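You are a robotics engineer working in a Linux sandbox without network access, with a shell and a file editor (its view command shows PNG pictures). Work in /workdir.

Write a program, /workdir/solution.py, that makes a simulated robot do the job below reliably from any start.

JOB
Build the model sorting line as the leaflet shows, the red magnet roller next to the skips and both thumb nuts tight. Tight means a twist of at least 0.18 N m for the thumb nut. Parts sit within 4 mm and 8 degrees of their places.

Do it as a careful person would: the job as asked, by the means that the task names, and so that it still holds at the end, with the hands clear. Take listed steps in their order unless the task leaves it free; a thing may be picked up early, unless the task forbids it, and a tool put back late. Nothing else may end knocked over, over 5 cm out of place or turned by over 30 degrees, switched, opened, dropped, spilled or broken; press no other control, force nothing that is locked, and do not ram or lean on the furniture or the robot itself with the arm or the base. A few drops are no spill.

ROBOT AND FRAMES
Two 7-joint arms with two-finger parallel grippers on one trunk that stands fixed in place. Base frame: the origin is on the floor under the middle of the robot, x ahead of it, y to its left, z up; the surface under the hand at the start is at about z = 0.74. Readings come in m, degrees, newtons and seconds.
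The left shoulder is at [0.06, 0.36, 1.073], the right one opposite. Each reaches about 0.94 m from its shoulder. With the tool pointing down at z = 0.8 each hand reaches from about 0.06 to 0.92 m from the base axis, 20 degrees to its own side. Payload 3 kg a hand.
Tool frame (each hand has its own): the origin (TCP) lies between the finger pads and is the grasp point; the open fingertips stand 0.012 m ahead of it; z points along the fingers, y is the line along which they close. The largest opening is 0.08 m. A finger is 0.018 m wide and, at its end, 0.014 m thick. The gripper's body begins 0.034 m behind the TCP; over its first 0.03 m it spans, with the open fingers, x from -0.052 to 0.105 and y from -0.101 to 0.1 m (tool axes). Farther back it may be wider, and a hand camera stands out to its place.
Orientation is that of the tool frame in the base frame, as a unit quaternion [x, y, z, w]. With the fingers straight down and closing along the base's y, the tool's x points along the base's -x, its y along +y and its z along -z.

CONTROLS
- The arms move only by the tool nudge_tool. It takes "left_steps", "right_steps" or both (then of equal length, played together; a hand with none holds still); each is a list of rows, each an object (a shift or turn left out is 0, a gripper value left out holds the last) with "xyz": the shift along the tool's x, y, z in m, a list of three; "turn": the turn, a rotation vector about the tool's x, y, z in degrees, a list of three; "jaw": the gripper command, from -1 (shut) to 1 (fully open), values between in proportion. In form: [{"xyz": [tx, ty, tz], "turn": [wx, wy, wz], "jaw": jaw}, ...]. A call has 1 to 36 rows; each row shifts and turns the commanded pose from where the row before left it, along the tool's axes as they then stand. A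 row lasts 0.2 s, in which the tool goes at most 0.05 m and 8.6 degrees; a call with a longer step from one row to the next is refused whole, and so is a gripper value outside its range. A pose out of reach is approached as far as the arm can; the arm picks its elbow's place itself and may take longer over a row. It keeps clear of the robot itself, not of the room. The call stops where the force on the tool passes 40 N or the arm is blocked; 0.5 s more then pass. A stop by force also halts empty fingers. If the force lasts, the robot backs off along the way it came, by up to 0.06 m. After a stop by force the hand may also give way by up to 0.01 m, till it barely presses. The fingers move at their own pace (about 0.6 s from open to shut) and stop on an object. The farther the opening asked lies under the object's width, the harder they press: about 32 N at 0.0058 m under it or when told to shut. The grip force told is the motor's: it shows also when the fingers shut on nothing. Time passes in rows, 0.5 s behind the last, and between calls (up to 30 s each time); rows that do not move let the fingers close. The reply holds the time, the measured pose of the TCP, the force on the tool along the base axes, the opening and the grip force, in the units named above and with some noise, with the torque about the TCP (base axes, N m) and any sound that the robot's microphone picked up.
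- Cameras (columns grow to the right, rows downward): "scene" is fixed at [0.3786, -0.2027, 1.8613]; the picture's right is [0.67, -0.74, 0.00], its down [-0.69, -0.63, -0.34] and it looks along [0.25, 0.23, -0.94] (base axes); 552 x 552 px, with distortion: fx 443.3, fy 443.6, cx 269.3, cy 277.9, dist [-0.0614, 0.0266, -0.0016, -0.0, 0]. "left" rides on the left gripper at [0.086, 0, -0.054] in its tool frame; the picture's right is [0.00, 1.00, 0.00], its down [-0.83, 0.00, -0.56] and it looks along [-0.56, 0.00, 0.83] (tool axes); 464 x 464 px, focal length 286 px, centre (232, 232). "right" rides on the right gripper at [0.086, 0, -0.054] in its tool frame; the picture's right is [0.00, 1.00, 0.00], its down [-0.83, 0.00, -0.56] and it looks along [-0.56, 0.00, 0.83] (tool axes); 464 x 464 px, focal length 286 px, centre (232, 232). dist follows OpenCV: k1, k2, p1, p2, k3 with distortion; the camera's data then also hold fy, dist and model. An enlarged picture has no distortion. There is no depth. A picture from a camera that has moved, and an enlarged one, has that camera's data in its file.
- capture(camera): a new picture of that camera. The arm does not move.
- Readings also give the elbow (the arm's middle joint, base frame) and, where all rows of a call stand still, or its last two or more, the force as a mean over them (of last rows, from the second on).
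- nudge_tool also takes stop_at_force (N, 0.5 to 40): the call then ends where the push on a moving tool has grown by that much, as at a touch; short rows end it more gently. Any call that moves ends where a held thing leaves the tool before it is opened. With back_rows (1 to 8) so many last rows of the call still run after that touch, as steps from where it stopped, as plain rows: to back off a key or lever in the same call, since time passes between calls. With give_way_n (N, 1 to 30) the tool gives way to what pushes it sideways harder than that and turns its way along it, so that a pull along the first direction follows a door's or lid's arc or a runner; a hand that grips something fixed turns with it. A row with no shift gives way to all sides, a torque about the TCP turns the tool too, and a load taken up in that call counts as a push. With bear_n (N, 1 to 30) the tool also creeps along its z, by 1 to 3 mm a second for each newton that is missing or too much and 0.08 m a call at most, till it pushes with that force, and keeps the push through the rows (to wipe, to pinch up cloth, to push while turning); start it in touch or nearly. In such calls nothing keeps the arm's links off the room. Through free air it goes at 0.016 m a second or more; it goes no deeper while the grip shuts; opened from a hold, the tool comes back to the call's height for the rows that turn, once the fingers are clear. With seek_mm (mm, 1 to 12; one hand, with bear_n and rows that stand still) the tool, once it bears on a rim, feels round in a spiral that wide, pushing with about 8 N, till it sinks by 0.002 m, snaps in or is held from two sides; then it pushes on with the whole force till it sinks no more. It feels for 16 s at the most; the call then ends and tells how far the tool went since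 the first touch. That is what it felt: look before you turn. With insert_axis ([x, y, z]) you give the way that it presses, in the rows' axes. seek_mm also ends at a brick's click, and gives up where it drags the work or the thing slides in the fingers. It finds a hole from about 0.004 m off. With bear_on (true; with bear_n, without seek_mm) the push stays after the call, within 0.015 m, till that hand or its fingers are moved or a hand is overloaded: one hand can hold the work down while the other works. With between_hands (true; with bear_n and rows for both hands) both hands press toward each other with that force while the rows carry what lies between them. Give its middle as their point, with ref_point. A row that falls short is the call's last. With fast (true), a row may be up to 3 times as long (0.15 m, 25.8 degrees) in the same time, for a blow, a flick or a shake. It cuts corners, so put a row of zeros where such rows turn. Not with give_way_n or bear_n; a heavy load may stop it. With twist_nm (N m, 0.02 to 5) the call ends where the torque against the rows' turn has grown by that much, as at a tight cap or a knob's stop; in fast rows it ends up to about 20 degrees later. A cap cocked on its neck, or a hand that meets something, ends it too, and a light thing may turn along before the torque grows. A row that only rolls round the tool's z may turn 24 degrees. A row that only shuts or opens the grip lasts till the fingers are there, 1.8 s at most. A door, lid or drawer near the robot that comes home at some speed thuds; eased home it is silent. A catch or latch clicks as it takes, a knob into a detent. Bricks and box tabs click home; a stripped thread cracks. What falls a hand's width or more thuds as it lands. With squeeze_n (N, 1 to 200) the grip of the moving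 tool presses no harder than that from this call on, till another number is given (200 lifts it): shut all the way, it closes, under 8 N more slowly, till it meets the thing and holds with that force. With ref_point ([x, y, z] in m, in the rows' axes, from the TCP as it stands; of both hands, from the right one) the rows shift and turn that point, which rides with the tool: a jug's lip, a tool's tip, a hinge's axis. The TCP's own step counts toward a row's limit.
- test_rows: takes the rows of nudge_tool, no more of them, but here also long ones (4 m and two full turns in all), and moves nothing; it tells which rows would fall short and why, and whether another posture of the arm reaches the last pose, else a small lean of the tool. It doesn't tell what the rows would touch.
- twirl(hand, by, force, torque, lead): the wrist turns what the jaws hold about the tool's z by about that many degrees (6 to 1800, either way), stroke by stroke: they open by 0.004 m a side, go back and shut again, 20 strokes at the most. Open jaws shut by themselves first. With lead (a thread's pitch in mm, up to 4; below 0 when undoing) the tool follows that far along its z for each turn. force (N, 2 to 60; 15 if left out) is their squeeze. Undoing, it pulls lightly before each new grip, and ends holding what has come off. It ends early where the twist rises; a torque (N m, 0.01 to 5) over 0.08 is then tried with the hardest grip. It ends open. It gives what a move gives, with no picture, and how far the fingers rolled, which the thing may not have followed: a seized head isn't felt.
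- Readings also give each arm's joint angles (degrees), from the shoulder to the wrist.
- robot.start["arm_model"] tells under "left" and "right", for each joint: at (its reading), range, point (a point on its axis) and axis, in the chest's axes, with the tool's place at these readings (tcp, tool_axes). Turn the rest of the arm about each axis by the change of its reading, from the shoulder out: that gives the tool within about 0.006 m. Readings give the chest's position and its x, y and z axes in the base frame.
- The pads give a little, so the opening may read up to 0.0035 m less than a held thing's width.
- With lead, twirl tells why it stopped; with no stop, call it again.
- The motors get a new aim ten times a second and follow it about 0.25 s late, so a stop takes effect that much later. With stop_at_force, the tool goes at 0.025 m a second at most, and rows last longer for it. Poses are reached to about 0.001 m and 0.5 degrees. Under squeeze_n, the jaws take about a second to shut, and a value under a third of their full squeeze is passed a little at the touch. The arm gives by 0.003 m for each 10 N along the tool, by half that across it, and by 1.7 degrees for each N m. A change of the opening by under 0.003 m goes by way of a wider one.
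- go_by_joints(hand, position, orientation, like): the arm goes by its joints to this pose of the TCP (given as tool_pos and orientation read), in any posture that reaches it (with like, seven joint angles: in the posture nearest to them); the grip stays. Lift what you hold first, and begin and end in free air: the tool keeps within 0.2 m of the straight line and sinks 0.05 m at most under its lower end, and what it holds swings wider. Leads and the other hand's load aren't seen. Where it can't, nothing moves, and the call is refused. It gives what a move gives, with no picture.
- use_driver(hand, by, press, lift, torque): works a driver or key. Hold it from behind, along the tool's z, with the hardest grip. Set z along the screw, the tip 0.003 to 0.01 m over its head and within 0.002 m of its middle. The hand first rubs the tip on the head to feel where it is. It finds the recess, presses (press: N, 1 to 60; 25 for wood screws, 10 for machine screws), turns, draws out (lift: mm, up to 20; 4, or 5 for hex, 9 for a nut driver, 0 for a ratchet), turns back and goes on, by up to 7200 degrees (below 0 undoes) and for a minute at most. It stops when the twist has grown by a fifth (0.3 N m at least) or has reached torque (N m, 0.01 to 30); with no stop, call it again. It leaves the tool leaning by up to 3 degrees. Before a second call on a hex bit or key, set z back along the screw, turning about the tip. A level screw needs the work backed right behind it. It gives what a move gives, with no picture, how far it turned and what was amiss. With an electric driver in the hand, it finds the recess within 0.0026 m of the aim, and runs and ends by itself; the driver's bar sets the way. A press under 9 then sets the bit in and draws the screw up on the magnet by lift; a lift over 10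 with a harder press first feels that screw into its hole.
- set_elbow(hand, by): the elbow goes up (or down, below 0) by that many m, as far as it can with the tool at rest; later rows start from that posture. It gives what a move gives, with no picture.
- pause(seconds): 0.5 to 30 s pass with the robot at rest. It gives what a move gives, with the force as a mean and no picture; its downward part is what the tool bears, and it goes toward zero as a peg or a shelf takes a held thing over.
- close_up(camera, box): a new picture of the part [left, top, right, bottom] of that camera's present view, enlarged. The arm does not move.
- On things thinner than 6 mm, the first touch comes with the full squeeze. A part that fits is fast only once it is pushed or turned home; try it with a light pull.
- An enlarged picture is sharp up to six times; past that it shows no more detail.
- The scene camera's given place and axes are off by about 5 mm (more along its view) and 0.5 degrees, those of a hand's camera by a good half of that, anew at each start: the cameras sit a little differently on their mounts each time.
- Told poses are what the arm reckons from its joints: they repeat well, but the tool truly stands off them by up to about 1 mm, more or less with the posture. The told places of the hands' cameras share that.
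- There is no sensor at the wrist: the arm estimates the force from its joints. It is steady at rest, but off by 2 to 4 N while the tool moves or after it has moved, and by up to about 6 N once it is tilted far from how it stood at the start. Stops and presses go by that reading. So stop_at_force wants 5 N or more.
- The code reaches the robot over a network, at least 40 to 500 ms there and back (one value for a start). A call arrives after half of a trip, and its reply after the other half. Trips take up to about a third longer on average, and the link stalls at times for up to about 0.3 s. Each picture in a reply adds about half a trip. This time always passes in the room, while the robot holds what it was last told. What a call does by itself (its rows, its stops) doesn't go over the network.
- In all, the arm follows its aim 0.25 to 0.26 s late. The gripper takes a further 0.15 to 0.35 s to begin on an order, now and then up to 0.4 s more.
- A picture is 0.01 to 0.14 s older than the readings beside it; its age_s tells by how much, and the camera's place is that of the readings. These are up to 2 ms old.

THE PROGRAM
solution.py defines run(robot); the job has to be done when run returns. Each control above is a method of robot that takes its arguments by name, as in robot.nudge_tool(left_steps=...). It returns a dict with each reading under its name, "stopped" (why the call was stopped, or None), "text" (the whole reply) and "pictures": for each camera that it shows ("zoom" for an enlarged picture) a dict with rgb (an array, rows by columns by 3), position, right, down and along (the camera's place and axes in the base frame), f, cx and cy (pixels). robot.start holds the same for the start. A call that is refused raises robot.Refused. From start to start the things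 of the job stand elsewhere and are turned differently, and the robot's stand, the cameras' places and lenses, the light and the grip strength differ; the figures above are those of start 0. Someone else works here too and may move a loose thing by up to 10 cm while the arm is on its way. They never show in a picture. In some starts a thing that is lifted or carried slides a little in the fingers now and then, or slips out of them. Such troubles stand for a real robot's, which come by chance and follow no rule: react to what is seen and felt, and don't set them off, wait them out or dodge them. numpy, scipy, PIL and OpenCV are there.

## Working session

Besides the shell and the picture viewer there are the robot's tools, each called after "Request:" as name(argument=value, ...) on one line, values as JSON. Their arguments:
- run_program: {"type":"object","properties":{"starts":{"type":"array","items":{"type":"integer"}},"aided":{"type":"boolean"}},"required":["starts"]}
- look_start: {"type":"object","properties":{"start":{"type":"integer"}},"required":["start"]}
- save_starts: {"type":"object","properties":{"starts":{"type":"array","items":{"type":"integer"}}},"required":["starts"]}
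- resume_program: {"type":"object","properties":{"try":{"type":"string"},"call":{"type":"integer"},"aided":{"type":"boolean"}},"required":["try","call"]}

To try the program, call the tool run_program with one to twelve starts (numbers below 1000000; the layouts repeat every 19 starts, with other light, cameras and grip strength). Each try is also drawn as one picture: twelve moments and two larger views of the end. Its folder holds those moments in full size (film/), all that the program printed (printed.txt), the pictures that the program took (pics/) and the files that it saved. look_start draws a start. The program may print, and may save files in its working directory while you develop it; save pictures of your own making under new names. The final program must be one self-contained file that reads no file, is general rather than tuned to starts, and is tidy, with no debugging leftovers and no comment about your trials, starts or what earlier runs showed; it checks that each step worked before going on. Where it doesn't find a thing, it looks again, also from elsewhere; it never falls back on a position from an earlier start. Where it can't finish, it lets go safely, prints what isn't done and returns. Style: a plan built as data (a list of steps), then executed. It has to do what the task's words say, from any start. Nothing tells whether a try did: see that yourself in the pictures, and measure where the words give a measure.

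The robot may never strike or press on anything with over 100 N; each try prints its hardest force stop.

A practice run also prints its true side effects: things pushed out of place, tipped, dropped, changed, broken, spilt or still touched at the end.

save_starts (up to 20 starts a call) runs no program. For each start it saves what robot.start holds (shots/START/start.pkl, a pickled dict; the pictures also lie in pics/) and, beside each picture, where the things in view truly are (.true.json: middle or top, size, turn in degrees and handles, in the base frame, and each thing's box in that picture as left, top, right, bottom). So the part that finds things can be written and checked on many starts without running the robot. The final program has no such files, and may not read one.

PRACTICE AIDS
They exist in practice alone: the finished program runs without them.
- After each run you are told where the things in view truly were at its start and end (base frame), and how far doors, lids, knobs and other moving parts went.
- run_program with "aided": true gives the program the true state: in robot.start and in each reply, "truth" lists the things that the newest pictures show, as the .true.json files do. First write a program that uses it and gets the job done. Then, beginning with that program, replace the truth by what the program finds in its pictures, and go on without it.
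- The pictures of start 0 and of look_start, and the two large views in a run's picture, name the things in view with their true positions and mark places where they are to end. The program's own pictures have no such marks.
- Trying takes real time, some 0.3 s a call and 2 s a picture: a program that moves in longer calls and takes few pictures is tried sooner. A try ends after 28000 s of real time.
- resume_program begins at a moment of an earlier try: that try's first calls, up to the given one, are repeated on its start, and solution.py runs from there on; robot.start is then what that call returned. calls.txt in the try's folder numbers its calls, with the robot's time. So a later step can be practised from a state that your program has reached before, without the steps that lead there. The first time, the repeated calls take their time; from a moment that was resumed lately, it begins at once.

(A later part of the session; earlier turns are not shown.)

```bash
cd /workdir && cat src/20_shapes.py src/40_arm.py
```

```text
# ---------------------------------------------------------------------------
# The gripper and the kit (sizes in mm)
# ---------------------------------------------------------------------------

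COLOURS = {
    "blue": (22, 52, 112), "teal": (10, 125, 120), "green": (45, 120, 30), "yellow": (200, 155, 10),
    "orange": (215, 105, 12), "red": (190, 35, 25), "black": (30, 30, 30), "white": (180, 166, 147),
    "slate": (80, 87, 92), "wood": (194, 160, 109),
}

DOWN = np.diag([-1.0, 1.0, -1.0, 1.0])
NOMINAL_MOUNT = shift(86, 0, -53.7) @ turn(Y, -34.22) @ turn(Z, 90)
WIDEST = 80 * MM

PAD_SIDE = [(side * x, z) for side in (-1, 1) for x, z in ((9, -5), (9, 8), (8.4, 10.1), (7, 11.5), (5, 12))]
OPEN_PADS = Shape([extruded(PAD_SIDE, 1, (side * 40, side * 49.5), "black") for side in (-1, 1)], spacing=0.7 * MM)
SHANK = Solid([(x, y, z) for half, ys, z in ((9.5, (8, 14), -4), (10.5, (13, 25.5), -25), (10.5, (13, 25.5), -35))
               for x in (-half, half) for y in ys])
FINGER = Shape([extruded(PAD_SIDE, 1, (0, 14)), SHANK])
HAND = Shape([
    box((-20, 20), (-103, 103), (-108, -34)),
    box((-52, -20), (-17, 17), (-81, -43)),
    extruded([(110, -67), (95, -46), (72, -61), (87, -82)], 1, (-13, 13)),
    extruded([(20, -102), (20, -90), (80, -66), (84, -76)], 1, (-5, 5)),
    box((-45, 45), (-105, 105), (-152, -105)),
    lathed([(46, -105), (65, -150), (65, -290)], sides=12),
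])


def fingers(tool, opening):
    return [(FINGER, tool @ turn(Z, side) @ pose(Y * opening / 2)) for side in (0, 180)]


def gripper(tool, opening):
    return [(HAND, tool), *fingers(tool, opening)]


# The base's own frame lies in the middle of its top, with y toward the chute's end.
SLOT_X, SLOT_Y, SKIP_X, SKIP_Y, CHUTE_Y, STUD_X, STUD_Y = 34, 7, 33, -125, 129, 56, 25
RECESS, STUD_TOP, BOARD_TOP, TABLE_TOP = 10, 107.7, -15, -23
NOTCH_PITCH, NOTCH_FLOOR, FRAME_TOP, PILLAR_TOP, BRIDGE_TOP = 36, 45, 56, 85, 8
SIDES = (1, -1)

RECESSES = {(0, CHUTE_Y): (15.55, 15.55), **{(side * SLOT_X, SLOT_Y): (4.5, 90.6) for side in SIDES},
            **{(side * SKIP_X, SKIP_Y): (28, 23) for side in SIDES}}


@functools.cache
def base_shape(filled=()):
    """The base, without the rims of the recesses that are filled, and with the side frames that stand in it."""
    studs = [lathed([(3, 0), (3, STUD_TOP - 1.5), (1.7, STUD_TOP)], centre=(side * STUD_X, STUD_Y), paint="steel", sides=24)
             for side in SIDES]
    rims = [(rectangle((-a, a), (-b, b)) + centre, 0, 1) for centre, (a, b) in RECESSES.items() if centre not in filled]
    seats = [shift(x, y, -RECESS) for x, y in filled if y == SLOT_Y]
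    frames = [Solid(moved(seat, solid.corners) / MM, solid.paint) for seat in seats for solid in FRAME.shape.solids]
    steps = [(*moved(seat, step[:2]), *step[2:]) for seat in seats for step in FRAME.shape.steps]
    return Shape([box((-72, 72), (-155, 155), (BOARD_TOP, 0), "slate"), *studs, *frames], rims, steps=steps, spacing=2 * MM)


BASE = base_shape()

# The kit's board holds the base between stops, so its holders have fixed places in that frame.
TABLE = Shape([box((-450, 450), (-800, 800), (TABLE_TOP - 30, TABLE_TOP))])
BOARD = Shape([box((-91, 210), (-393, 407), (TABLE_TOP, BOARD_TOP))])
HOLDERS = Shape(
    [box(xs, ys, (BOARD_TOP, top)) for xs, ys, top in (
        ((106, 195), (193, 391), -3), ((-12, -4), (190, 393), 0), ((54, 62), (190, 393), 0),
        ((136, 187), (-243, -192), -5), ((6, 14), (-382, -338), -7), ((76, 84), (-382, -338), -7))]
    + [box((x * 50, x * 81), (y * 135, y * 164), (BOARD_TOP, -7)) for x in SIDES for y in SIDES])
LABEL = Shape([box((-83, -65), (284, 393), (BOARD_TOP, BOARD_TOP + 0.2))])
LEAFLET = Shape([extruded([(228, TABLE_TOP), (228, -18), (262, 0), (385, 245), (440, TABLE_TOP)], 1, (-160, 235))])


class Grasp(NamedTuple):
    tool: np.ndarray  # the tool's pose in the part's frame
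    width: float
    cost: float
    makeshift: bool = False  # it serves to fetch or turn the part, but not to set it in


def pinches(points, closing, width, approach=-Z, cost=0.0, pitches=(0, 12, 25, 38, 47)):
    """Grasps at the points, either way round and pitched about the line on which the fingers close."""
    axes = np.c_[np.cross(closing, approach), closing, approach]
    return [Grasp(pose(np.array(point) * MM, axes) @ turn(Z, flip) @ shift(z=4) @ turn(Y, pitch) @ shift(z=-4),
                  width * MM, cost + abs(pitch) / 40)
            for point in points for flip in (0, 180) for pitch in sorted({*pitches, *(-p for p in pitches)})]


def makeshifts(*arguments, **options):
    return [grasp._replace(makeshift=True) for grasp in pinches(*arguments, cost=0.5, **options)]


def turns(axis, count, centre=(0, 0, 0)):
    return [shift(*centre) @ turn(axis, 360 * k / count) @ inverse(shift(*centre)) for k in range(count)]


class Kind:
    """A kind of part: how it looks, may lie and may be held.

    Twins are the motions that leave it looking the same and aliases those that nearly do. Rests
    are the directions in its own frame that may point up, and spindle is the axis of a round part.
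    """

    def __init__(self, name, shape, twins, rests, grasps, spindle=None, aliases=()):
        self.name, self.shape, self.twins, self.grasps = name, shape, np.array(twins), grasps
        self.spindle, self.aliases = spindle, aliases
        self.paint = shape.solids[0].paint
        self.rests = [unit(up) for up in rests]

    def resting(self, attitude, spot):
        """The part's pose, turned so, with its middle over the spot and its lowest point as high."""
        middle, lowest = moved(attitude, self.shape.centre), moved(attitude, self.shape.corners)[:, 2].min()
        return pose(spot - np.r_[middle[:2], lowest]) @ attitude

    def off_rest(self, place):
        """By how many degrees a pose is tilted from the nearest way of lying."""
        ups = np.vstack([self.twins[:, :3, :3] @ up for up in self.rests])
        return angle_between(ups[np.argmax(ups @ place[2, :3])], place[2, :3])

    def righted(self, place):
        """The same pose; a round part that is lying is rolled so that its z or y faces up."""
        if self.spindle is None or abs(place[2, :3] @ self.spindle) > 0.9:
            return place
        up = place[2, :3] - self.spindle * (place[2, :3] @ self.spindle)
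        return place @ aligning(Y if self.spindle @ Z else Z, up)

    def nearest_twin(self, place, aim):
        """The twin of the aim that lies closest to a pose."""
        twins = aim @ self.twins
        aim = twins[np.einsum("kij,ij->k", twins[:, :3, :3], place[:3, :3]).argmax()]
        if self.spindle is not None:
            aim = aim @ from_twist(np.r_[0, 0, 0, self.spindle * (to_twist(inverse(aim) @ place)[3:] @ self.spindle)])
        return aim

    def off_seat(self, place, seat):
        """How far (m) and by how many degrees a pose is from a seat."""
        seat = self.nearest_twin(place, seat)
        return np.linalg.norm(moved(place, self.shape.centre) - moved(seat, self.shape.centre)), gap(place, seat)[1]


def frame_shape():
    cuts = [-90] + [k * NOTCH_PITCH + side * 3.75 for k in range(-2, 3) for side in (-1, 1)] + [90]
    teeth = []
    for a, b in zip(cuts[::2], cuts[1::2]):
        tops = [(y - np.sign(y - (a + b) / 2) * 1.9 * (abs(y) < 90), FRAME_TOP) for y in (a, b)]
        outline = tops + [(y, z) for y in (a, b) for z in (NOTCH_FLOOR - 1, FRAME_TOP - 2.5)]
        teeth.append(extruded(outline, 0, (-3.85, 3.85), "blue"))
    steps = [(a * (0.7, 1, 1), b * (0.7, 1, 1), *normals) for tooth in teeth for a, b, *normals in tooth.edges
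             if a[0] != b[0] and a[2] > (FRAME_TOP - 3) * MM and abs(a[1]) < 85 * MM]
    return Shape([box((-3.85, 3.85), (-90, 90), (0, NOTCH_FLOOR), "blue")] + teeth, steps=steps, spacing=1 * MM)


def roller(name, paint):
    drum = lathed([(9.1, -28), (10, -27.1), (10, 27.1), (9.1, 28)], 0, paint=paint)
    axles = [lathed([(2.8, side * 28), (2.8, side * 41)], 0, paint="steel", sides=16) for side in SIDES]
    grasps = (pinches([(x, 0, 3.5) for x in (0, 6, -6)], Y, 20, pitches=(0, 12))
              + makeshifts([(x, 0, 5) for x in (0, 20, -20)], Y, 20, pitches=(0, 25, 38)))
    return Kind(name, Shape([drum] + axles), [a @ b for a in turns(X, 36) for b in turns(Z, 2)], [Z], grasps, X)


def skip(name, paint):
    levels = ((25.2, 20.4, 2.6, 0), (26.75, 21.9, 4.2, 1.6), (27.1, 22, 4.2, 39.3), (26.4, 21.3, 3.5, 40))
    hull = Solid([(*(point + np.sign(point.round(6)) * (a - radius, b - radius)), z) for a, b, radius, z in levels
                  for point in moved(turn(Z, 9), np.c_[circle(radius, sides=20), np.zeros(20)])[:, :2]], paint)
    walls = ([box((side * 24.2, side * 27), (-22, 22), (0, 40)) for side in SIDES]
             + [box((-27, 27), (side * 19.3, side * 22), (0, 40)) for side in SIDES] + [box((-27, 27), (-22, 22), (0, 3))])
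    grasps = (pinches([(0, 0, 36)], Y, 44) + pinches([(0, 0, 36)], X, 54)
              + pinches([(0, 20.65, 37)], Y, 2.7, cost=0.3, pitches=(0, 12, 25))
              + pinches([(25.6, 0, 37)], X, 2.8, cost=0.3, pitches=(0, 12, 25))
              + makeshifts([(0, 0, 4)], Y, 44, Z) + makeshifts([(0, 0, 4)], X, 54, Z)
              + makeshifts([(22, 0, 12)], Y, 44, -X) + makeshifts([(0, 17, 12)], X, 54, -Y))
    return Kind(name, Shape([hull], [(rectangle((-24.2, 24.2), (-19.3, 19.3)), 40, 1)], walls),
                turns(Z, 2), [Z, X, Y, -Z], grasps, aliases=[turn(Z, 90)])


BASE_PLATE = Kind("base", BASE, turns(Z, 1), [Z], [])
FRAME = Kind("side frame", frame_shape(), turns(Z, 2), [Z, X],
             [grasp for y in (18, 45, 54, 64) for grasp in pinches([(0, y, 48)], X, 8, cost=y / 200, pitches=(0, 12))]
             + makeshifts([(9.9, y, 28) for y in (-54, -18, 18, 54)], Z, FRAME_TOP, -X, pitches=(0,))
             + makeshifts([(11.3, y, 28) for y in (-54, 54)], Z, FRAME_TOP, -X, pitches=(12, 25)),
             aliases=[shift(y=side * NOTCH_PITCH) for side in SIDES])
ROLLER, MAGNET_ROLLER = roller("black roller", "black"), roller("red magnet roller", "red")
YELLOW_SKIP, GREEN_SKIP = skip("yellow skip", "yellow"), skip("green skip", "green")
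CHUTE = Kind(
    "feed chute",
    Shape([box((-14.9, 14.9), (-14.9, 14.9), (0, 62.5), "orange", 1),
           extruded([(25.8, 62.3), (25.8, 86), (-29.7, 63.8), (-29.7, 62.3)], 0, (-22, 22), "orange")]
          + [extruded([(25.8, 62.3), (25.8, 98.7), (-29.7, 77), (-29.7, 62.3)], 0, (side * 22, side * 25), "orange")
             for side in SIDES]),
    turns(Z, 1), [Z, (1, 0, 0.16), (-1, 0, 0.16), (0, -1, 0.17), (0, 1, 0.24), (0, 0.39, -1)],
    pinches([(0, 2, 79), (0, 12, 82)], X, 50) + pinches([(side * 23, -2, 74) for side in SIDES], Y, 55.5, cost=1.5)
    + [grasp for closing in (X, Y) for grasp in makeshifts([(0, 0, 14)], closing, 29.8, Z, pitches=range(0, 140, 15))],
    aliases=turns(Z, 4)[1:])
PILLAR = Kind(
    "pillar",
    Shape([lathed([(10, 0), (10, PILLAR_TOP)], paint="white")],
          [(circle(3.5, sides=16), PILLAR_TOP, 1), (circle(3.5, sides=16), 0, -1)]),
    [a @ b for a in turns(Z, 24) for b in turns(X, 2, (0, 0, PILLAR_TOP / 2))], [Z, Y],
    pinches([(0, 0, 81)], X, 20) + pinches([(0, 3, 81)], X, 20, cost=0.5, pitches=(38, 47))
    + makeshifts([(0, 4, 12), (0, 4, 35)], X, 20, -Y, pitches=(0, 25)), Z)
BRIDGE = Kind(
    "camera bridge",
    Shape([box((-70, 70), (-12.9, 12.9), (0, BRIDGE_TOP), "teal"), box((-17, 17), (-12, 12), (BRIDGE_TOP, 26), "black", 3),
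           lathed([(7, 0), (7, -4), (6, -5)], paint="black", sides=24)],
          [(circle(3.85, (side * STUD_X, 0), 16), height, facing) for side in SIDES
           for height, facing in ((BRIDGE_TOP, 1), (0, -1))]),
    turns(Z, 2), [Z, Y, -Z],
    pinches([(0, 0, 22)], Y, 24) + pinches([(0, 0, 22)], X, 34)
    + pinches([(0, side * 5, 24.5) for side in SIDES], X, 34, cost=0.3, pitches=(38, 47, 55))
    + makeshifts([(x, 0, z) for x in (40, 58) for z in (12, 15)], Y, 25.8)
    + makeshifts([(x, 0, -2) for x in (0, 40)], Y, 25.8, Z)
    + makeshifts([(side * 58, 6, 4) for side in SIDES], Z, BRIDGE_TOP, -Y, pitches=(0, 25)))
FLATS = turn(Z, 15)[:3, 1]
NUT = Kind(
    "thumb nut",
    Shape([lathed([(15, 4.5), (15, 16)], paint="black", sides=12), lathed([(7, 0), (7, 4.5)], paint="black", sides=24)],
          [(circle(3.35, sides=16), 16, 1), (circle(3.35, sides=16), 0, -1)], spacing=1 * MM),
    turns(Z, 12), [Z, (0.55, 0.15, 0.82), (0.97, 0.26, 0), -Z],
    pinches([(0, 0, 16.5)], FLATS, 29) + pinches([(0, 0, 20)], FLATS, 29, cost=0.4)
    + makeshifts([(0, 0, 1.5), (0, 0, -1)], FLATS, 29, Z) + makeshifts([FLATS * 6 + Z * 8], Z, 16, -FLATS, pitches=(0,)))


# ---------------------------------------------------------------------------
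# One arm, with its gripper and camera
# ---------------------------------------------------------------------------

ACROSS = 0.22  # how far (m) a hand may reach over to the other side

# How a part may have turned (degrees) and slid (mm along the tool's x and z) between the pads.
SLIDES = [(pitch, x, z) for pitch in (0, -7, 7, -16, 16, -28, 28) for x, z in ((0, 0), (0, 4), (-4, 1), (4, 1), (0, 9))]


class Setback(Exception):
    """Something did not go as planned; the step may be tried again."""


class Held(NamedTuple):
    kind: Kind
    grasp: Grasp


def jaw(opening):
    return min(1.0, 2 * opening / WIDEST - 1)


def way_out(tool):
    """The poses by which the open hand leaves a part: back along its fingers, then up."""
    back = tool @ shift(z=-22)
    return [back, lifted(back, 48)]


class Arm:
    def __init__(self, robot, name):
        self.robot, self.name = robot, name
        self.side = 1 if name == "left" else -1
        self.mount, self.offset, self.gain = NOMINAL_MOUNT, np.zeros(3), np.ones(3)
        self.held, self.lost = None, None
        self.read(robot.start)
        model = robot.start["arm_model"][name]
        joints, tool_z = np.array(model["point"]), self.tool[:3, 2]
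        self.shoulder = np.array(robot.start["chest position"]) + joints[0] @ np.array(robot.start["chest axes"])
        self.stretch = np.linalg.norm(joints[3] - joints[0]) + np.linalg.norm(joints[4] - joints[3])
        self.tool_length = (model["tcp"] - joints[4]) @ tool_z
        self.wrist_offset = np.linalg.norm(np.cross(model["tcp"] - joints[4], tool_z))
        self.roll_sign = np.sign(model["axis"][6] @ tool_z)
        self.roll_middle, self.roll_span = np.mean(model["range"][6]), np.ptp(model["range"][6]) / 2

    def read(self, reply):
        def reading(name):
            return reply[f"{self.name}_{name}"]

        self.tool = pose(reading("tool_pos") + self.offset, Rotation.from_quat(reading("orientation")).as_matrix())
        self.opening, self.roll = reading("opening"), reading("joint angles")[6]
        self.force, self.torque = np.array(reading("wrist_force")), np.array(reading("torque"))

    def call(self, control, **arguments):
        try:
            reply = getattr(self.robot, control)(**arguments)
        except self.robot.Refused as refusal:
            raise Setback(f"{control} was refused: {refusal}") from refusal
        self.read(reply)
        return reply

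    def load(self, tool=None):
        """The held part as a placed shape, with the tool at a pose or where it is."""
        tool = self.tool if tool is None else tool
        return [(self.held.kind.shape, tool @ inverse(self.held.grasp.tool))] if self.held else []

    def bulk(self, tool=None, opening=None):
        """The gripper and what it holds, as placed shapes."""
        tool = self.tool if tool is None else tool
        return gripper(tool, opening or self.opening) + self.load(tool)

    def loss(self, how):
        """Notes where the held part was last, and returns the setback of having lost it."""
        (_, place), = self.load()
        self.held, self.lost = None, (self.held.kind, place)
        return Setback(f"the {self.lost[0].name} {how}")

    # -- reach ----------------------------------------------------------------

    def posture(self, tool):
        """Reach to spare (m), the wrist's roll and the wrist's bearing from the shoulder (degrees) at a pose."""
        to_shoulder = self.shoulder - moved(tool, -Z * self.tool_length)
        x, y, z = to_shoulder @ tool[:3, :3]
        spare = self.stretch - np.hypot(np.hypot(x, y) - self.wrist_offset, z)
        roll = self.roll_middle + wrapped(-self.roll_sign * np.degrees(np.arctan2(y, x)) - self.roll_middle)
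        return spare, roll, np.degrees(np.arctan2(-to_shoulder[1], -to_shoulder[0]))

    def strain(self, tool):
        """0 for an easy pose, more for an awkward one, infinite for one out of reach."""
        spare, roll, _ = self.posture(tool)
        to_stop = self.roll_span - abs(roll - self.roll_middle)
        if spare < 3 * MM or to_stop < 10 or tool[1, 3] * self.side < -ACROSS:
            return np.inf
        return 1.5 * ramp(spare, 18 * MM, 0) + ramp(to_stop, 35, 10) + abs(roll) / 900

    def sweep(self, start, goal):
        """Poses from start to goal along a straight line, turning the way that the wrist can."""
        swings = [aligning(-Z, tool[:3, 2]) for tool in (start, goal)]
        levelled = [inverse(swing) @ tool @ DOWN for swing, tool in zip(swings, (start, goal))]
        yaws = [np.degrees(np.arctan2(tool[1, 0], tool[0, 0])) for tool in levelled]
        _, roll, bearing = np.subtract(self.posture(goal), (0, self.roll, self.posture(start)[2]))
        rough = bearing - self.roll_sign * roll
        yaw = rough + wrapped(yaws[1] - yaws[0] - rough)
        swings = [to_twist(swing) for swing in swings]
        offset = goal[:3, 3] - start[:3, 3]
        count = 1 + int(max(np.linalg.norm(offset) / 0.029, (abs(yaw) + angle_between(start[:3, 2], goal[:3, 2])) / 8.3))
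        return [pose(start[:3, 3] + offset * part) @ from_twist(swings[0] + (swings[1] - swings[0]) * part)
                @ turn(Z, yaws[0] + yaw * part) @ DOWN for part in np.arange(1, count + 1) / count]

    # -- motion ---------------------------------------------------------------

    def nudge(self, rows, **limits):
        """Runs the rows, and says why they were stopped, if they were."""
        for first in range(0, len(rows), 36):
            reply = self.call("nudge_tool", **{f"{self.name}_steps": rows[first:first + 36]}, **limits)
            if self.held and self.opening < max(self.held.grasp.width - 6 * MM, self.held.grasp.width / 3):
                raise self.loss("slipped out of the fingers")
            if reply["stopped"]:
                return reply["stopped"]
        return None

    def glide(self, poses, step=30, opening=None, **limits):
        """Goes through the poses in rows of at most step mm, and says why it was stopped, if it was."""
        rows, here = [], self.tool
        for goal in poses:
            distance, angle = gap(here, goal)
            count = 1 + int(max(distance / (step * MM), angle / min(8.4, step)))
            start, twist = here, to_twist(inverse(here) @ goal)
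            for part in np.arange(1, count + 1) / count:
                there = start @ from_twist(twist * part)
                row, here = to_twist(inverse(here) @ there), there
                rows.append({"xyz": row[:3].tolist(), "turn": np.degrees(row[3:]).tolist()})
        if opening is not None:
            rows[0]["jaw"] = jaw(opening)
        return self.nudge([*rows, {}], **limits)

    def move(self, poses, within=2.0, step=30, opening=None):
        """Goes through free air, and corrects the last pose until it is met within so many mm."""
        for _ in range(3):
            stopped = self.glide(poses, step, opening)
            if stopped:
                raise Setback(f"the {self.name} arm was stopped: {stopped}")
            poses, opening = poses[-1:], None
            distance, angle = gap(self.tool, poses[0])
            if distance < within * MM and angle < within:
                return
        if distance > max(within, 5) * MM or angle > 4:
            raise Setback(f"the {self.name} arm does not reach its pose")

    def set_jaws(self, opening):
        self.nudge([{"jaw": jaw(opening)}, {}])

    def grip(self, tool, opening, width):
        """Comes down to a pose from above it, and shuts the fingers on something so wide."""
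        back, high = way_out(tool)
        self.move([high, back], within=3, opening=opening)
        self.move([tool @ shift(z=-17)], within=1.2)
        if self.glide([tool], step=4, stop_at_force=9):
            self.glide([back, high])
            raise Setback("the fingers met something on their way down")
        self.set_jaws(0)
        if not -4.5 * MM < self.opening - width < 2.5 * MM or self.opening < MM:
            self.let_go(opening)
            raise Setback("the fingers did not close on the part")

    def let_go(self, opening):
        """Opens the fingers and draws them clear."""
        self.held = None
        self.set_jaws(opening)
        back, high = way_out(self.tool)
        self.glide([back], step=8)
        self.move([high], within=5)

    def press(self, force, **search):
        """Bears straight down with a force."""
        return self.nudge([{}] * 6, bear_n=force, insert_axis=(-self.tool[2, :3]).tolist(), **search)

    def screw(self, travel, pitch, torque, test):
        """Turns the gripped nut down by at most travel (mm), and says whether it then bears the test twist."""
        self.nudge([{"turn": [0, 0, 15]}] * 4 + [{}], bear_n=4, twist_nm=torque)
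        angle = 360 * travel / pitch
        while angle > 30:
            reply = self.call("twirl", hand=self.name, by=min(angle, 1800), lead=pitch, torque=torque)
            angle -= max(reply["fingers rolled"], 90)
            if reply["stopped"]:
                break
        self.nudge([{"turn": [0, 0, -15]}] * 2 + [{}])
        self.set_jaws(0)
        return "torque" in (self.nudge([{"turn": [0, 0, 1]}] * 25, twist_nm=test) or "")

    # -- camera ---------------------------------------------------------------

    def look(self, balance=False):
        """The whole view, evened out in brightness. To balance is to find the camera's colour cast from it."""
        picture = self.robot.capture(camera=self.name)["pictures"][self.name]
        if balance:
            rough = View(picture, self, 1).wood_gain()
            self.gain = rough * View(picture, self, rough).wood_gain()
        brightness = View(picture, self, self.gain).wood_gain().mean()
        return View(picture, self, self.gain * np.clip(brightness, 0.8, 1.3))

    def close_up(self, view, points):
        """An enlarged picture of the part of the view round the points, exposed like the view."""
        pixels = np.clip(view.project(points)[0], 0, view.size)
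        half = int(np.clip(np.ptp(pixels, axis=0).max() * 0.55 + 8, 39, view.size.min() / 2))
        if half > 0.36 * view.size.min():
            return view
        middle = (pixels.min(axis=0) + pixels.max(axis=0)) / 2
        left, top = (int(value) - half for value in np.clip(middle, half, view.size - half))
        box_px = [left, top, left + 2 * half, top + 2 * half]
        picture = self.robot.close_up(camera=self.name, box=box_px)["pictures"]["zoom"]
        exposure = view.smooth[top:top + 2 * half, left:left + 2 * half].mean() / (picture["rgb"] * self.gain).mean()
        return View(picture, self, self.gain * exposure)

    def calibrate(self, view, base):
        """Finds how the camera sits, from the open pads and the level base; returns the base's fit."""
        halves = [BASE.corners[BASE.corners[:, 1] * side > 0] for side in SIDES]
        base_views = [view] + [self.close_up(view, moved(base, half)) for half in halves]
        pad_views = [self.close_up(view, moved(self.tool, pad.corners)) for pad in OPEN_PADS.solids]
        for pad_view in pad_views:
            pad_view.fingers = [(Shape([SHANK]), place) for _, place in pad_view.fingers]
        fit = fit_shape(BASE, base, base_views, firmness(10, 3), reaches=(6, 4, 2, 1, 0.5, 0.5))
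        seen = inverse(view.camera) @ fit.place
        for reaches in ((8, 6, 4, 2, 1), (3, 2, 1, 0.5), (1, 0.5)):
            self.mount = inverse(self.tool) @ turned_about(view.camera, aligning((view.camera @ seen)[:3, 2], Z))
            pads = fit_shape(OPEN_PADS, self.tool, pad_views, firmness(4, (0.01, 0.01, 0.4)), reaches=reaches)
            self.mount = inverse(pads.place) @ view.camera
        return fit._replace(place=view.camera @ seen, support=min(fit.support, pads.support + 0.2))

    def measure_held(self, view, others):
        """Finds how the part now sits between the pads."""
        kind, grasp = self.held
        (shape, place), = self.load()
        views = [self.close_up(view, moved(place, shape.corners))]
        firm = firmness((5, 0.5, 5), (1.5, 10, 1.5), grasp.tool)
        best = None
        for pitch, x, z in SLIDES:
            slid = self.tool @ shift(x, 0, z) @ turn(Y, pitch) @ inverse(grasp.tool)
            fit = fit_shape(shape, slid, views, firm, others, (4, 2.5, 1.5, 1, 0.5))
            if best is None or fit.evidence > best.evidence + 8 * MM:
                best = fit
            if best.support > 0.95 or (best.support > 0.75 and pitch):
                break
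        if best.support < 0.5:
            raise Setback(f"the {kind.name} is not seen in the fingers")
        self.held = Held(kind, grasp._replace(tool=inverse(best.place) @ self.tool))


def viewpoint(point, distance, pitch, yaw):
    """The tool pose whose camera faces a point; at a pitch of 0 the fingers hang straight down."""
    attitude = turn(Z, yaw) @ turn(Y, pitch) @ DOWN
    return pose(point) @ attitude @ pose(-moved(NOMINAL_MOUNT, Z * distance))
```

```bash
cd /workdir && cat src/50_bench.py src/60_planner.py
```

```text
# ---------------------------------------------------------------------------
# What stands on the table
# ---------------------------------------------------------------------------

KIT = {FRAME: 2, ROLLER: 4, MAGNET_ROLLER: 1, YELLOW_SKIP: 1, GREEN_SKIP: 1, CHUTE: 1, PILLAR: 2, BRIDGE: 1, NUT: 2}
WELL_SEEN = 0.6
SPARE_SPOTS = [(-150, -120), (-150, 120), (-150, 0), (145, 70), (145, -70), (0, -240), (-160, 280), (-160, -260)]


class Thing:
    """A loose part. A doubted one was missing at the last look, but is still kept clear of."""

    def __init__(self, kind, place, doubted=False):
        self.kind, self.place, self.doubted = kind, place, doubted

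    @property
    def middle(self):
        return moved(self.place, self.kind.shape.centre)


class Built:
    """A part in its seat, which is a pose in the base's frame."""

    def __init__(self, kind, seat):
        self.kind, self.seat = kind, seat


class Bench:
    """The base's pose, the parts built into it and the loose ones, as last seen."""

    def __init__(self):
        self.base, self.first_base, self.built, self.loose, self.overhead = None, None, [], [], []

    def ground(self):
        return [(TABLE, self.base), (BOARD, self.base)]

    def standing(self, without=None):
        """All that is on or over the table, as placed shapes."""
        fixed = [] if self.base is None else [BASE, HOLDERS, LEAFLET]
        items = [(shape, self.base) for shape in fixed if shape is not without] + self.overhead
        items += [(part.kind.shape, self.base @ part.seat) for part in self.built]
        return items + [(thing.kind.shape, thing.place) for thing in self.loose if thing is not without]

    def in_sight(self, without=None):
        """Those of them that may hide a part from a camera."""
        doubted = [thing.place for thing in self.loose if thing.doubted]
        return [(shape, place) for shape, place in self.standing(without)
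                if shape is not LEAFLET and not any(place is other for other in doubted)]

    def without(self, *things):
        """The bench as it would be with some parts gone."""
        other = copy.copy(self)
        other.built = [part for part in self.built if part not in things]
        other.loose = [thing for thing in self.loose if thing not in things]
        return other

    def under(self, items):
        """The bench with a gripper over it."""
        other = copy.copy(self)
        other.overhead = items
        return other

    def in_way(self, kind, place):
        """The loose parts that lie where a part is to come down."""
        way = Obstacles([(kind.shape, lifted(place, mm)) for mm in (0, 15, 30)])
        return [thing for thing in self.loose if way.clearance([(thing.kind.shape, thing.place)], MM) < MM]

    def floor_under(self, point):
        x, y, _ = moved(inverse(self.base), point) / MM
        return moved(self.base, np.array([x, y, floor_at(x, y)]) * MM)

    def spare_places(self, kind, up):
        """Poses with room all round, in which a part could be put down with one of its directions up."""
        obstacles = Obstacles(self.standing())
        spots = [self.floor_under(moved(self.base, np.r_[spot, 0] * MM)) for spot in SPARE_SPOTS]
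        spots.sort(key=lambda spot: -min([0.15] + [np.linalg.norm(thing.middle - spot) for thing in self.loose]))
        for spot, yaw in itertools.product(spots, range(0, 360, 90)):
            place = kind.resting(turn(Z, yaw) @ aligning(up, Z), spot)
            if obstacles.clearance([(kind.shape, place)], 25 * MM) >= 25 * MM:
                yield place

    def at_hand(self, kind):
        return [thing for thing in self.loose if thing.kind is kind and not thing.doubted]

    def lacking(self, kind):
        return KIT[kind] - len(self.at_hand(kind)) - sum(part.kind is kind for part in self.built)

    def adopt(self, kind, seat):
        """Counts a loose part that sits in the seat as built; says whether there was one."""
        for thing in self.at_hand(kind):
            distance, angle = kind.off_seat(thing.place, self.base @ seat)
            if distance < 3.7 * MM and angle < 6:
                self.loose.remove(thing)
                self.built.append(Built(kind, seat))
                return True
        return False

    def find_base(self, view, level):
        """The base's pose if the view shows it, else None."""
        mask = view.mask("slate") & ~view.draw(view.fingers, grow=3)
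        for pixel, area in blobs(view, mask, level):
            places = likely_places(BASE_PLATE, view, mask, pixel, level) if area > 0.012 else []
            for place, offset in itertools.product(places, (0, -5, 5)):
                rough = fit_shape(BASE, shift(offset) @ place, [view], firmness(20, (1, 1, 10)), reaches=(16, 10, 6, 3, 2, 1))
                if rough.support > 0.8:
                    return rough.place
        return None

    def refit_base(self, views, others=()):
        """Measures the base again, for it has a little play between its stops; says False if it is clearly not there."""
        shape = base_shape(tuple(tuple(np.round(part.seat[:2, 3] / MM)) for part in self.built if part.seat[2, 3] < 0))
        others = [*others, *(item for item in self.in_sight(BASE) if item[0] is not FRAME.shape)]
        fit = fit_shape(shape, self.base, views, firmness((1, 1, 0.4), (0.1, 0.1, 0.4)), others, (3, 2, 1, 0.5),
                        self.first_base)
        if fit.support > WELL_SEEN:
            self.base = fit.place
        return fit.evidence > -40 * MM

    def scan(self, arm):
        """Checks the known parts against a new picture, and looks in it for those that are lacking."""
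        view = arm.look()
        for thing in self.loose:
            shape, others = thing.kind.shape, self.in_sight(thing)
            share, fill = view.cover(shape, thing.place, others)
            if share > 0.5 and view.project(thing.middle)[1] < 0.4 and (thing.doubted or fill < 0.55):
                fit = fit_shape(shape, thing.place, [view], firmness(2, 2, pose(shape.centre)), others, (3, 2, 1))
                thing.doubted = fit.support < (0.8 if thing.doubted else WELL_SEEN)
                thing.place = thing.place if thing.doubted else self.grounded(thing.kind, fit.place)
        self.search(view)
        return view

    def search(self, view):
        for paint in sorted(dict.fromkeys(kind.paint for kind in KIT), key=lambda paint: paint == "black"):
            tried = []
            while self.add_one(view, paint, tried):
                pass

    def add_one(self, view, paint, tried):
        """Tries to make out one more lacking part of a paint; says whether there may be more to try."""
        kinds = [kind for kind in KIT if kind.paint == paint and self.lacking(kind) > 0]
        if not kinds:
            return False
        level = moved(self.base, Z * BOARD_TOP * MM)[2]
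        parts = [item for item in self.in_sight() if item[0] not in (BASE, HOLDERS)]
        known = view.draw(view.fingers, grow=3) | view.draw(parts, paint, grow=3)
        if paint in ("black", "white"):
            known |= view.draw([(LEAFLET, self.base), (LABEL, self.base)], grow=3)
        votes = np.where(known | (view.draw(parts) & ~view.mask(paint)), 0.4, view.mask(paint))
        for pixel, area in blobs(view, view.mask(paint) & ~known, level):
            point = view.on_level(pixel, level + 15 * MM)
            x, y, _ = moved(inverse(self.base), point)
            largest = 5 * max(kind.shape.radius for kind in kinds) ** 2
            if (2e-4 < area < largest and -0.4 < x < 0.33 and abs(y) < 0.65
                    and all(np.linalg.norm(pixel - other) > 5 for other in tried)):
                tried.append(pixel)
                floor = self.floor_under(point)[2]
                self.make_out(view, [(kind, place) for kind in kinds
                                     for place in likely_places(kind, view, votes, pixel, floor)])
                return True
        return False

    def make_out(self, view, guesses):
        """Fits the guesses, first to the view and then to an enlargement, and keeps the best if it is good."""
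        others, close = self.in_sight(), view
        for reaches, least in (((8, 5, 3, 2), 0.5), ((3, 2, 1, 0.5), WELL_SEEN)):
            fits = []
            for kind, place in guesses:
                upright = inverse(place) @ pose(moved(place, kind.shape.centre))
                fit = fit_shape(kind.shape, place, [close], firmness((15, 15, 3), (4, 4, 15), upright), others, reaches,
                                known=False)
                share, fill = view.cover(kind.shape, fit.place, others)
                if fit.support > least and share > 0.45 and fill > 0.6 and self.could_lie(kind, fit.place):
                    toppled = fit.place[2, 2] < 0.7 and kind.spindle is None
                    fits.append((fit.evidence - (kind.off_rest(fit.place) + 45 * toppled) * MM, kind, fit.place))
            if not fits:
                return
            guesses = [(kind, place) for _, kind, place in sorted(fits, key=lambda fit: -fit[0])]
            kind, place = guesses[0]
            guesses += [(kind, place @ alias) for alias in kind.aliases]
            if close is view and least < WELL_SEEN:
                close = view.arm.close_up(view, moved(place, kind.shape.corners))
        found = Thing(kind, self.grounded(kind, place))
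        doubted = {np.linalg.norm(thing.middle - found.middle): thing for thing in self.loose
                   if thing.kind is kind and thing.doubted}
        if len(doubted) >= self.lacking(kind) or min(doubted, default=np.inf) < kind.shape.radius:
            self.loose.remove(doubted[min(doubted)])
        self.loose.append(found)

    def could_lie(self, kind, place):
        """Whether a part could rest so: near something that bears it, and not sunk into anything."""
        fixed = Obstacles([(shape, self.base) for shape in (TABLE, BOARD, BASE, LEAFLET)])
        return (fixed.clearance([(kind.shape, lifted(place, 8))], MM) > 0
                and Obstacles(self.ground() + self.standing()).clearance([(kind.shape, place)], 9 * MM) < 8 * MM)

    def grounded(self, kind, place):
        """A measured pose, raised if it lies partly under the table or the board."""
        corners = moved(inverse(self.base) @ place, kind.shape.corners) / MM
        floor = min(floor_at(x, y) for x, y, _ in corners)
        return lifted(kind.righted(place), max(0.0, min(floor, BOARD_TOP) - corners[:, 2].min()))

    def examine(self, arm, thing):
        """Measures a loose part again from close by, and says whether it was still there."""
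        view, kind = self.scan(arm), thing.kind
        if thing in self.loose:
            fit = self.sight(view, kind, [thing.place], thing)
            thing.doubted = fit.support < WELL_SEEN
            if not thing.doubted:
                thing.place = self.grounded(kind, fit.place)
                return True
            self.search(view)
        return False

    def sight(self, view, kind, starts, thing=None):
        """The best fit of a part from several starting poses, in an enlargement of the view."""
        close = view.arm.close_up(view, np.vstack([moved(start, kind.shape.corners) for start in starts]))
        firm, others = firmness(2.5, 2.5, pose(kind.shape.centre)), self.in_sight(thing)
        starts = starts + [starts[0] @ alias for alias in kind.aliases]
        return max((fit_shape(kind.shape, start, [close], firm, others) for start in starts), key=lambda fit: fit.evidence)


def floor_at(x, y):
    """The height of what a loose part would lie on, all in mm in the base's frame."""
    for solid in (BASE.solids[0], BOARD.solids[0]):
        low, high = solid.corners.min(axis=0) / MM, solid.corners.max(axis=0) / MM
        if low[0] < x < high[0] and low[1] < y < high[1]:
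            return high[2]
    return TABLE_TOP


def blobs(view, mask, level):
    """The patches of a mask, largest first: a pixel in each and its area (m2) at the level."""
    mask = cv2.morphologyEx(np.uint8(mask), cv2.MORPH_OPEN, np.ones((3, 3), np.uint8))
    _, _, stats, pixels = cv2.connectedComponentsWithStats(mask)
    found = [(pixel, count * (view.project(view.on_level(pixel, level))[1] / view.focal) ** 2)
             for pixel, count in zip(pixels[1:], stats[1:, cv2.CC_STAT_AREA])]
    return sorted(found, key=lambda blob: -blob[1])


# ---------------------------------------------------------------------------
# Choosing grasps and ways
# ---------------------------------------------------------------------------

STEEPEST = 62  # how far (degrees) the tool may be tilted at the table
MEETING = np.array([-150, 0, 160])  # where (mm, in the base's frame) one hand gives a part to the other


class Stance(NamedTuple):
    """Where the tool takes or leaves a part, and how wide the fingers are to open there."""
    cost: float
    tool: np.ndarray
    opening: float
    place: np.ndarray


class Site:
    """A part's pose among its surroundings, where it is to be taken (with a lean, if need be) or left.

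    The margin is the least room (mm) for the hand; the fingers need a fifth of it.
    """

    def __init__(self, bench, kind, place, thing=None, margin=3.0):
        self.kind, self.place, self.thing, self.taking = kind, place, thing, thing is not None
        self.margin = margin * MM
        self.ground, self.others = Obstacles(bench.ground()), Obstacles(bench.standing(thing))
        self.part = Obstacles([(kind.shape, place)])
        self.foot = moved(place, kind.shape.corners)[:, 2].min()

    def stance(self, arm, grasp, limit=np.inf, swing=180):
        """The cheapest stance that is within reach, clear of everything and costs less than the limit, or None.

        Swing is how far (degrees) the hand may turn from how it now stands.
        """
        best, places = None, self.place @ self.kind.twins
        tools = places @ grasp.tool
        tilts = np.degrees(np.arccos(np.clip(-tools[:, 2, 2], -1, 1)))
        turning = np.degrees(np.arccos(np.clip(tools[:, :3, 0] @ arm.tool[:3, 0], -1, 1)))
        costs = tilts / 45 + turning / 900
        for index in np.argsort(costs):
            if costs[index] >= limit:
                break
            if tilts[index] > STEEPEST or turning[index] > swing or tools[index, 1, 3] * arm.side < -ACROSS:
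                continue
            closing, spot = tools[index, :3, 1], tools[index, :3, 3]
            outward = np.cross(closing * (closing @ (spot - arm.shoulder)), Z)
            for lean in (0, 3, 6, 9, 13) if self.taking else (0,):
                tool = turned_about(tools[index], turn(outward, lean), np.r_[spot[:2], self.foot])
                strain = arm.strain(tool)
                if costs[index] + lean / 8 + strain < limit:
                    tightness, opening = self.tightness(tool, grasp.width)
                    cost = costs[index] + lean / 8 + strain + tightness
                    if cost < limit:
                        limit, best = cost, Stance(cost, tool, opening, places[index])
                if strain < 0.3:
                    break
        return best

    def tightness(self, tool, width):
        """A cost for how little room the gripper has, and the opening that leaves the most."""
        back, high = way_out(tool)
        poses = [tool, tool @ shift(z=-10), back, lifted(back, 22), high]
        hands = [(HAND, at) for at in poses]
        hand_room = 10 * MM
        for obstacles in (self.ground, self.part, self.others):
            hand_room = obstacles.clearance(hands, hand_room) if hand_room > self.margin else 0
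        if hand_room <= self.margin or self.ground.clearance(fingers(tool, width), self.margin) < self.margin / 3:
            return np.inf, None
        best, best_room = None, self.margin / 5
        for extra in (20, 14, 10, 7, 5, 3, 2) if self.taking else (12, 8, 5, 3, 2):
            opening = min(width + extra * MM, WIDEST)
            pair = [finger for at in poses for finger in fingers(at, opening)]
            room = self.part.clearance(pair, self.others.clearance(pair, 6 * MM))
            if room > best_room:
                best, best_room = opening, room
            if room > 5.5 * MM:
                break
        if best is None:
            return np.inf, None
        return 2.5 * ramp(hand_room, 10 * MM, 0) ** 2 + 1.5 * ramp(best_room, 4 * MM, 0), best


class Move(NamedTuple):
    arm: Arm
    thing: Thing
    grasp: Grasp
    cost: float


def grasp_cost(grasp, tried):
    """A grasp's cost, which grows each time that it or one like it is tried."""
    return grasp.cost + sum(other.width == grasp.width and gap(other.tool, grasp.tool)[0] < 6 * MM for other in tried)


def best_move(arms, bench, things, seat, tried):
    """The arm, loose part and grasp by which one of the things gets to the seat most easily, or None."""
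    sources = [Site(bench, thing.kind, thing.place, thing) for thing in things]
    goal = Site(bench.without(*things) if len(things) == 1 else bench, things[0].kind, seat)
    grasps = [(grasp_cost(grasp, tried), grasp) for grasp in goal.kind.grasps if not grasp.makeshift]
    limit, best = np.inf, None
    for (cost, grasp), arm in itertools.product(sorted(grasps, key=lambda pair: pair[0]), arms):
        reached = [source for source in sources if source.place[1, 3] * arm.side > -ACROSS - source.kind.shape.radius]
        leave = reached and goal.stance(arm, grasp, limit - cost)
        for source in reached if leave else ():
            take = source.stance(arm, grasp, limit - cost - leave.cost)
            if take:
                best = Move(arm, source.thing, grasp, cost + take.cost + leave.cost)
                limit = best.cost - 0.05
    return best


def ways_to_take(arms, bench, thing, tried):
    """Every arm and grasp by which a loose part can be taken at all, the easiest first."""
    source, moves = Site(bench, thing.kind, thing.place, thing), []
    for arm, grasp in itertools.product(arms, thing.kind.grasps):
        stance = source.stance(arm, grasp)
        if stance:
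            moves.append(Move(arm, thing, grasp, stance.cost + grasp_cost(grasp, tried)))
    return sorted(moves, key=lambda move: move.cost)


def spare_stance(bench, arm, held, ups, margin):
    """An easy stance that puts a held part down where there is room, with the first direction up that can be."""
    best = None
    for up in ups:
        if angle_between(held.grasp.tool[:3, 2], -up) < STEEPEST + 1 and best is None:
            for place in bench.spare_places(held.kind, up):
                limit = best.cost - 0.5 if best else np.inf
                best = Site(bench, held.kind, place, margin=margin).stance(arm, held.grasp, limit) or best
    return best


class Handover(NamedTuple):
    """How the part is to hang between the hands, the grasp that takes it over, and how wide each hand opens."""
    place: np.ndarray
    grasp: Grasp
    giver_opening: float
    taker_opening: float


def grasps_for(bench, arm, kind, seat):
    """The grasps with which an arm can set a part into a seat, each with its cost there."""
    goal = Site(bench, kind, seat)
    stances = [(grasp, goal.stance(arm, grasp)) for grasp in kind.grasps if not grasp.makeshift]
    return [(grasp, grasp.cost + stance.cost) for grasp, stance in stances if stance]


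def best_handover(bench, giver, taker, held, grasps):
    """How the other hand can take a held part over with one of the grasps, the hands meeting in a V; or None."""
    (kind, first), options = held, []
    for (grasp, cost), twin in itertools.product(grasps, kind.twins):
        second = grasp._replace(tool=twin @ grasp.tool)
        one, other = first.tool[:3, 2], second.tool[:3, 2]
        spread = angle_between(one, other)
        if 70 < spread < 150:
            up, left = -unit(one + other), unit(one - other) * taker.side
            between = pose((first.tool[:3, 3] + second.tool[:3, 3]) / 2, np.c_[np.cross(left, up), left, up])
            place = pose(moved(bench.base, MEETING * MM)) @ inverse(between)
            strain = giver.strain(place @ first.tool) + taker.strain(place @ second.tool)
            if strain < np.inf:
                options.append((cost + strain + abs(spread - 100) / 40, place, second))
    best, limit = None, np.inf
    for cost, place, second in sorted(options, key=lambda option: option[0]):
        hands = [gripper(place @ grasp.tool, grasp.width) for grasp in (first, second)]
        if cost < limit and Obstacles(hands[0]).clearance(hands[1], 4 * MM) >= 4 * MM:
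            rooms = [Site(bench.under(hand), kind, place, margin=8).tightness(place @ grasp.tool, grasp.width)
                     for hand, grasp in zip(hands[::-1], (first, second))]
            if cost + rooms[0][0] + rooms[1][0] < limit:
                best, limit = Handover(place, second, rooms[0][1], rooms[1][1]), cost + rooms[0][0] + rooms[1][0] - 0.3
    return best


def free_way(bench, arm, goal, opening):
    """Poses that lead up, across and down to the goal, clear of all that is known to stand about."""
    def bulk(tool):
        return arm.bulk(tool, opening)

    def lowest(tool):
        return min(moved(place, shape.corners)[:, 2].min() for shape, place in bulk(tool))

    def raised(tool, height):
        return pose(Z * max(0.0, height - lowest(tool))) @ tool

    obstacles = Obstacles(bench.standing())
    hop = arm.sweep(arm.tool, goal)
    if len(hop) <= 2 and all(obstacles.clearance(bulk(tool), 3 * MM) > 2 * MM for tool in hop):
        return hop
    floor = min(lowest(arm.tool), lowest(goal)) if bench.base is None else moved(bench.base, Z * 92 * MM)[2]
    for drawn_in, height in itertools.product((0, 0.1, 0.2), floor + np.array([0, 0.03, 0.05, 0.08])):
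        start, end = raised(arm.tool, height), raised(goal, height)
        inward = pose(-X * drawn_in)
        across = [raised(tool, height) for tool in arm.sweep(inward @ start, inward @ end)]
        if drawn_in:
            parts = np.linspace(0.2, 1, 5)
            across = [*(pose(-X * drawn_in * part) @ start for part in parts), *across,
                      *(pose(-X * drawn_in * (1 - part)) @ end for part in parts)]
        room = min([15 * MM] + [0.8 * obstacles.clearance(bulk(tool), 20 * MM) for tool in (start, end)
                                if height > floor + 0.07])
        if all(obstacles.clearance(bulk(tool), room) >= room for tool in across):
            return [start, start, *across, goal]
    raise Setback("there is no free way")
```

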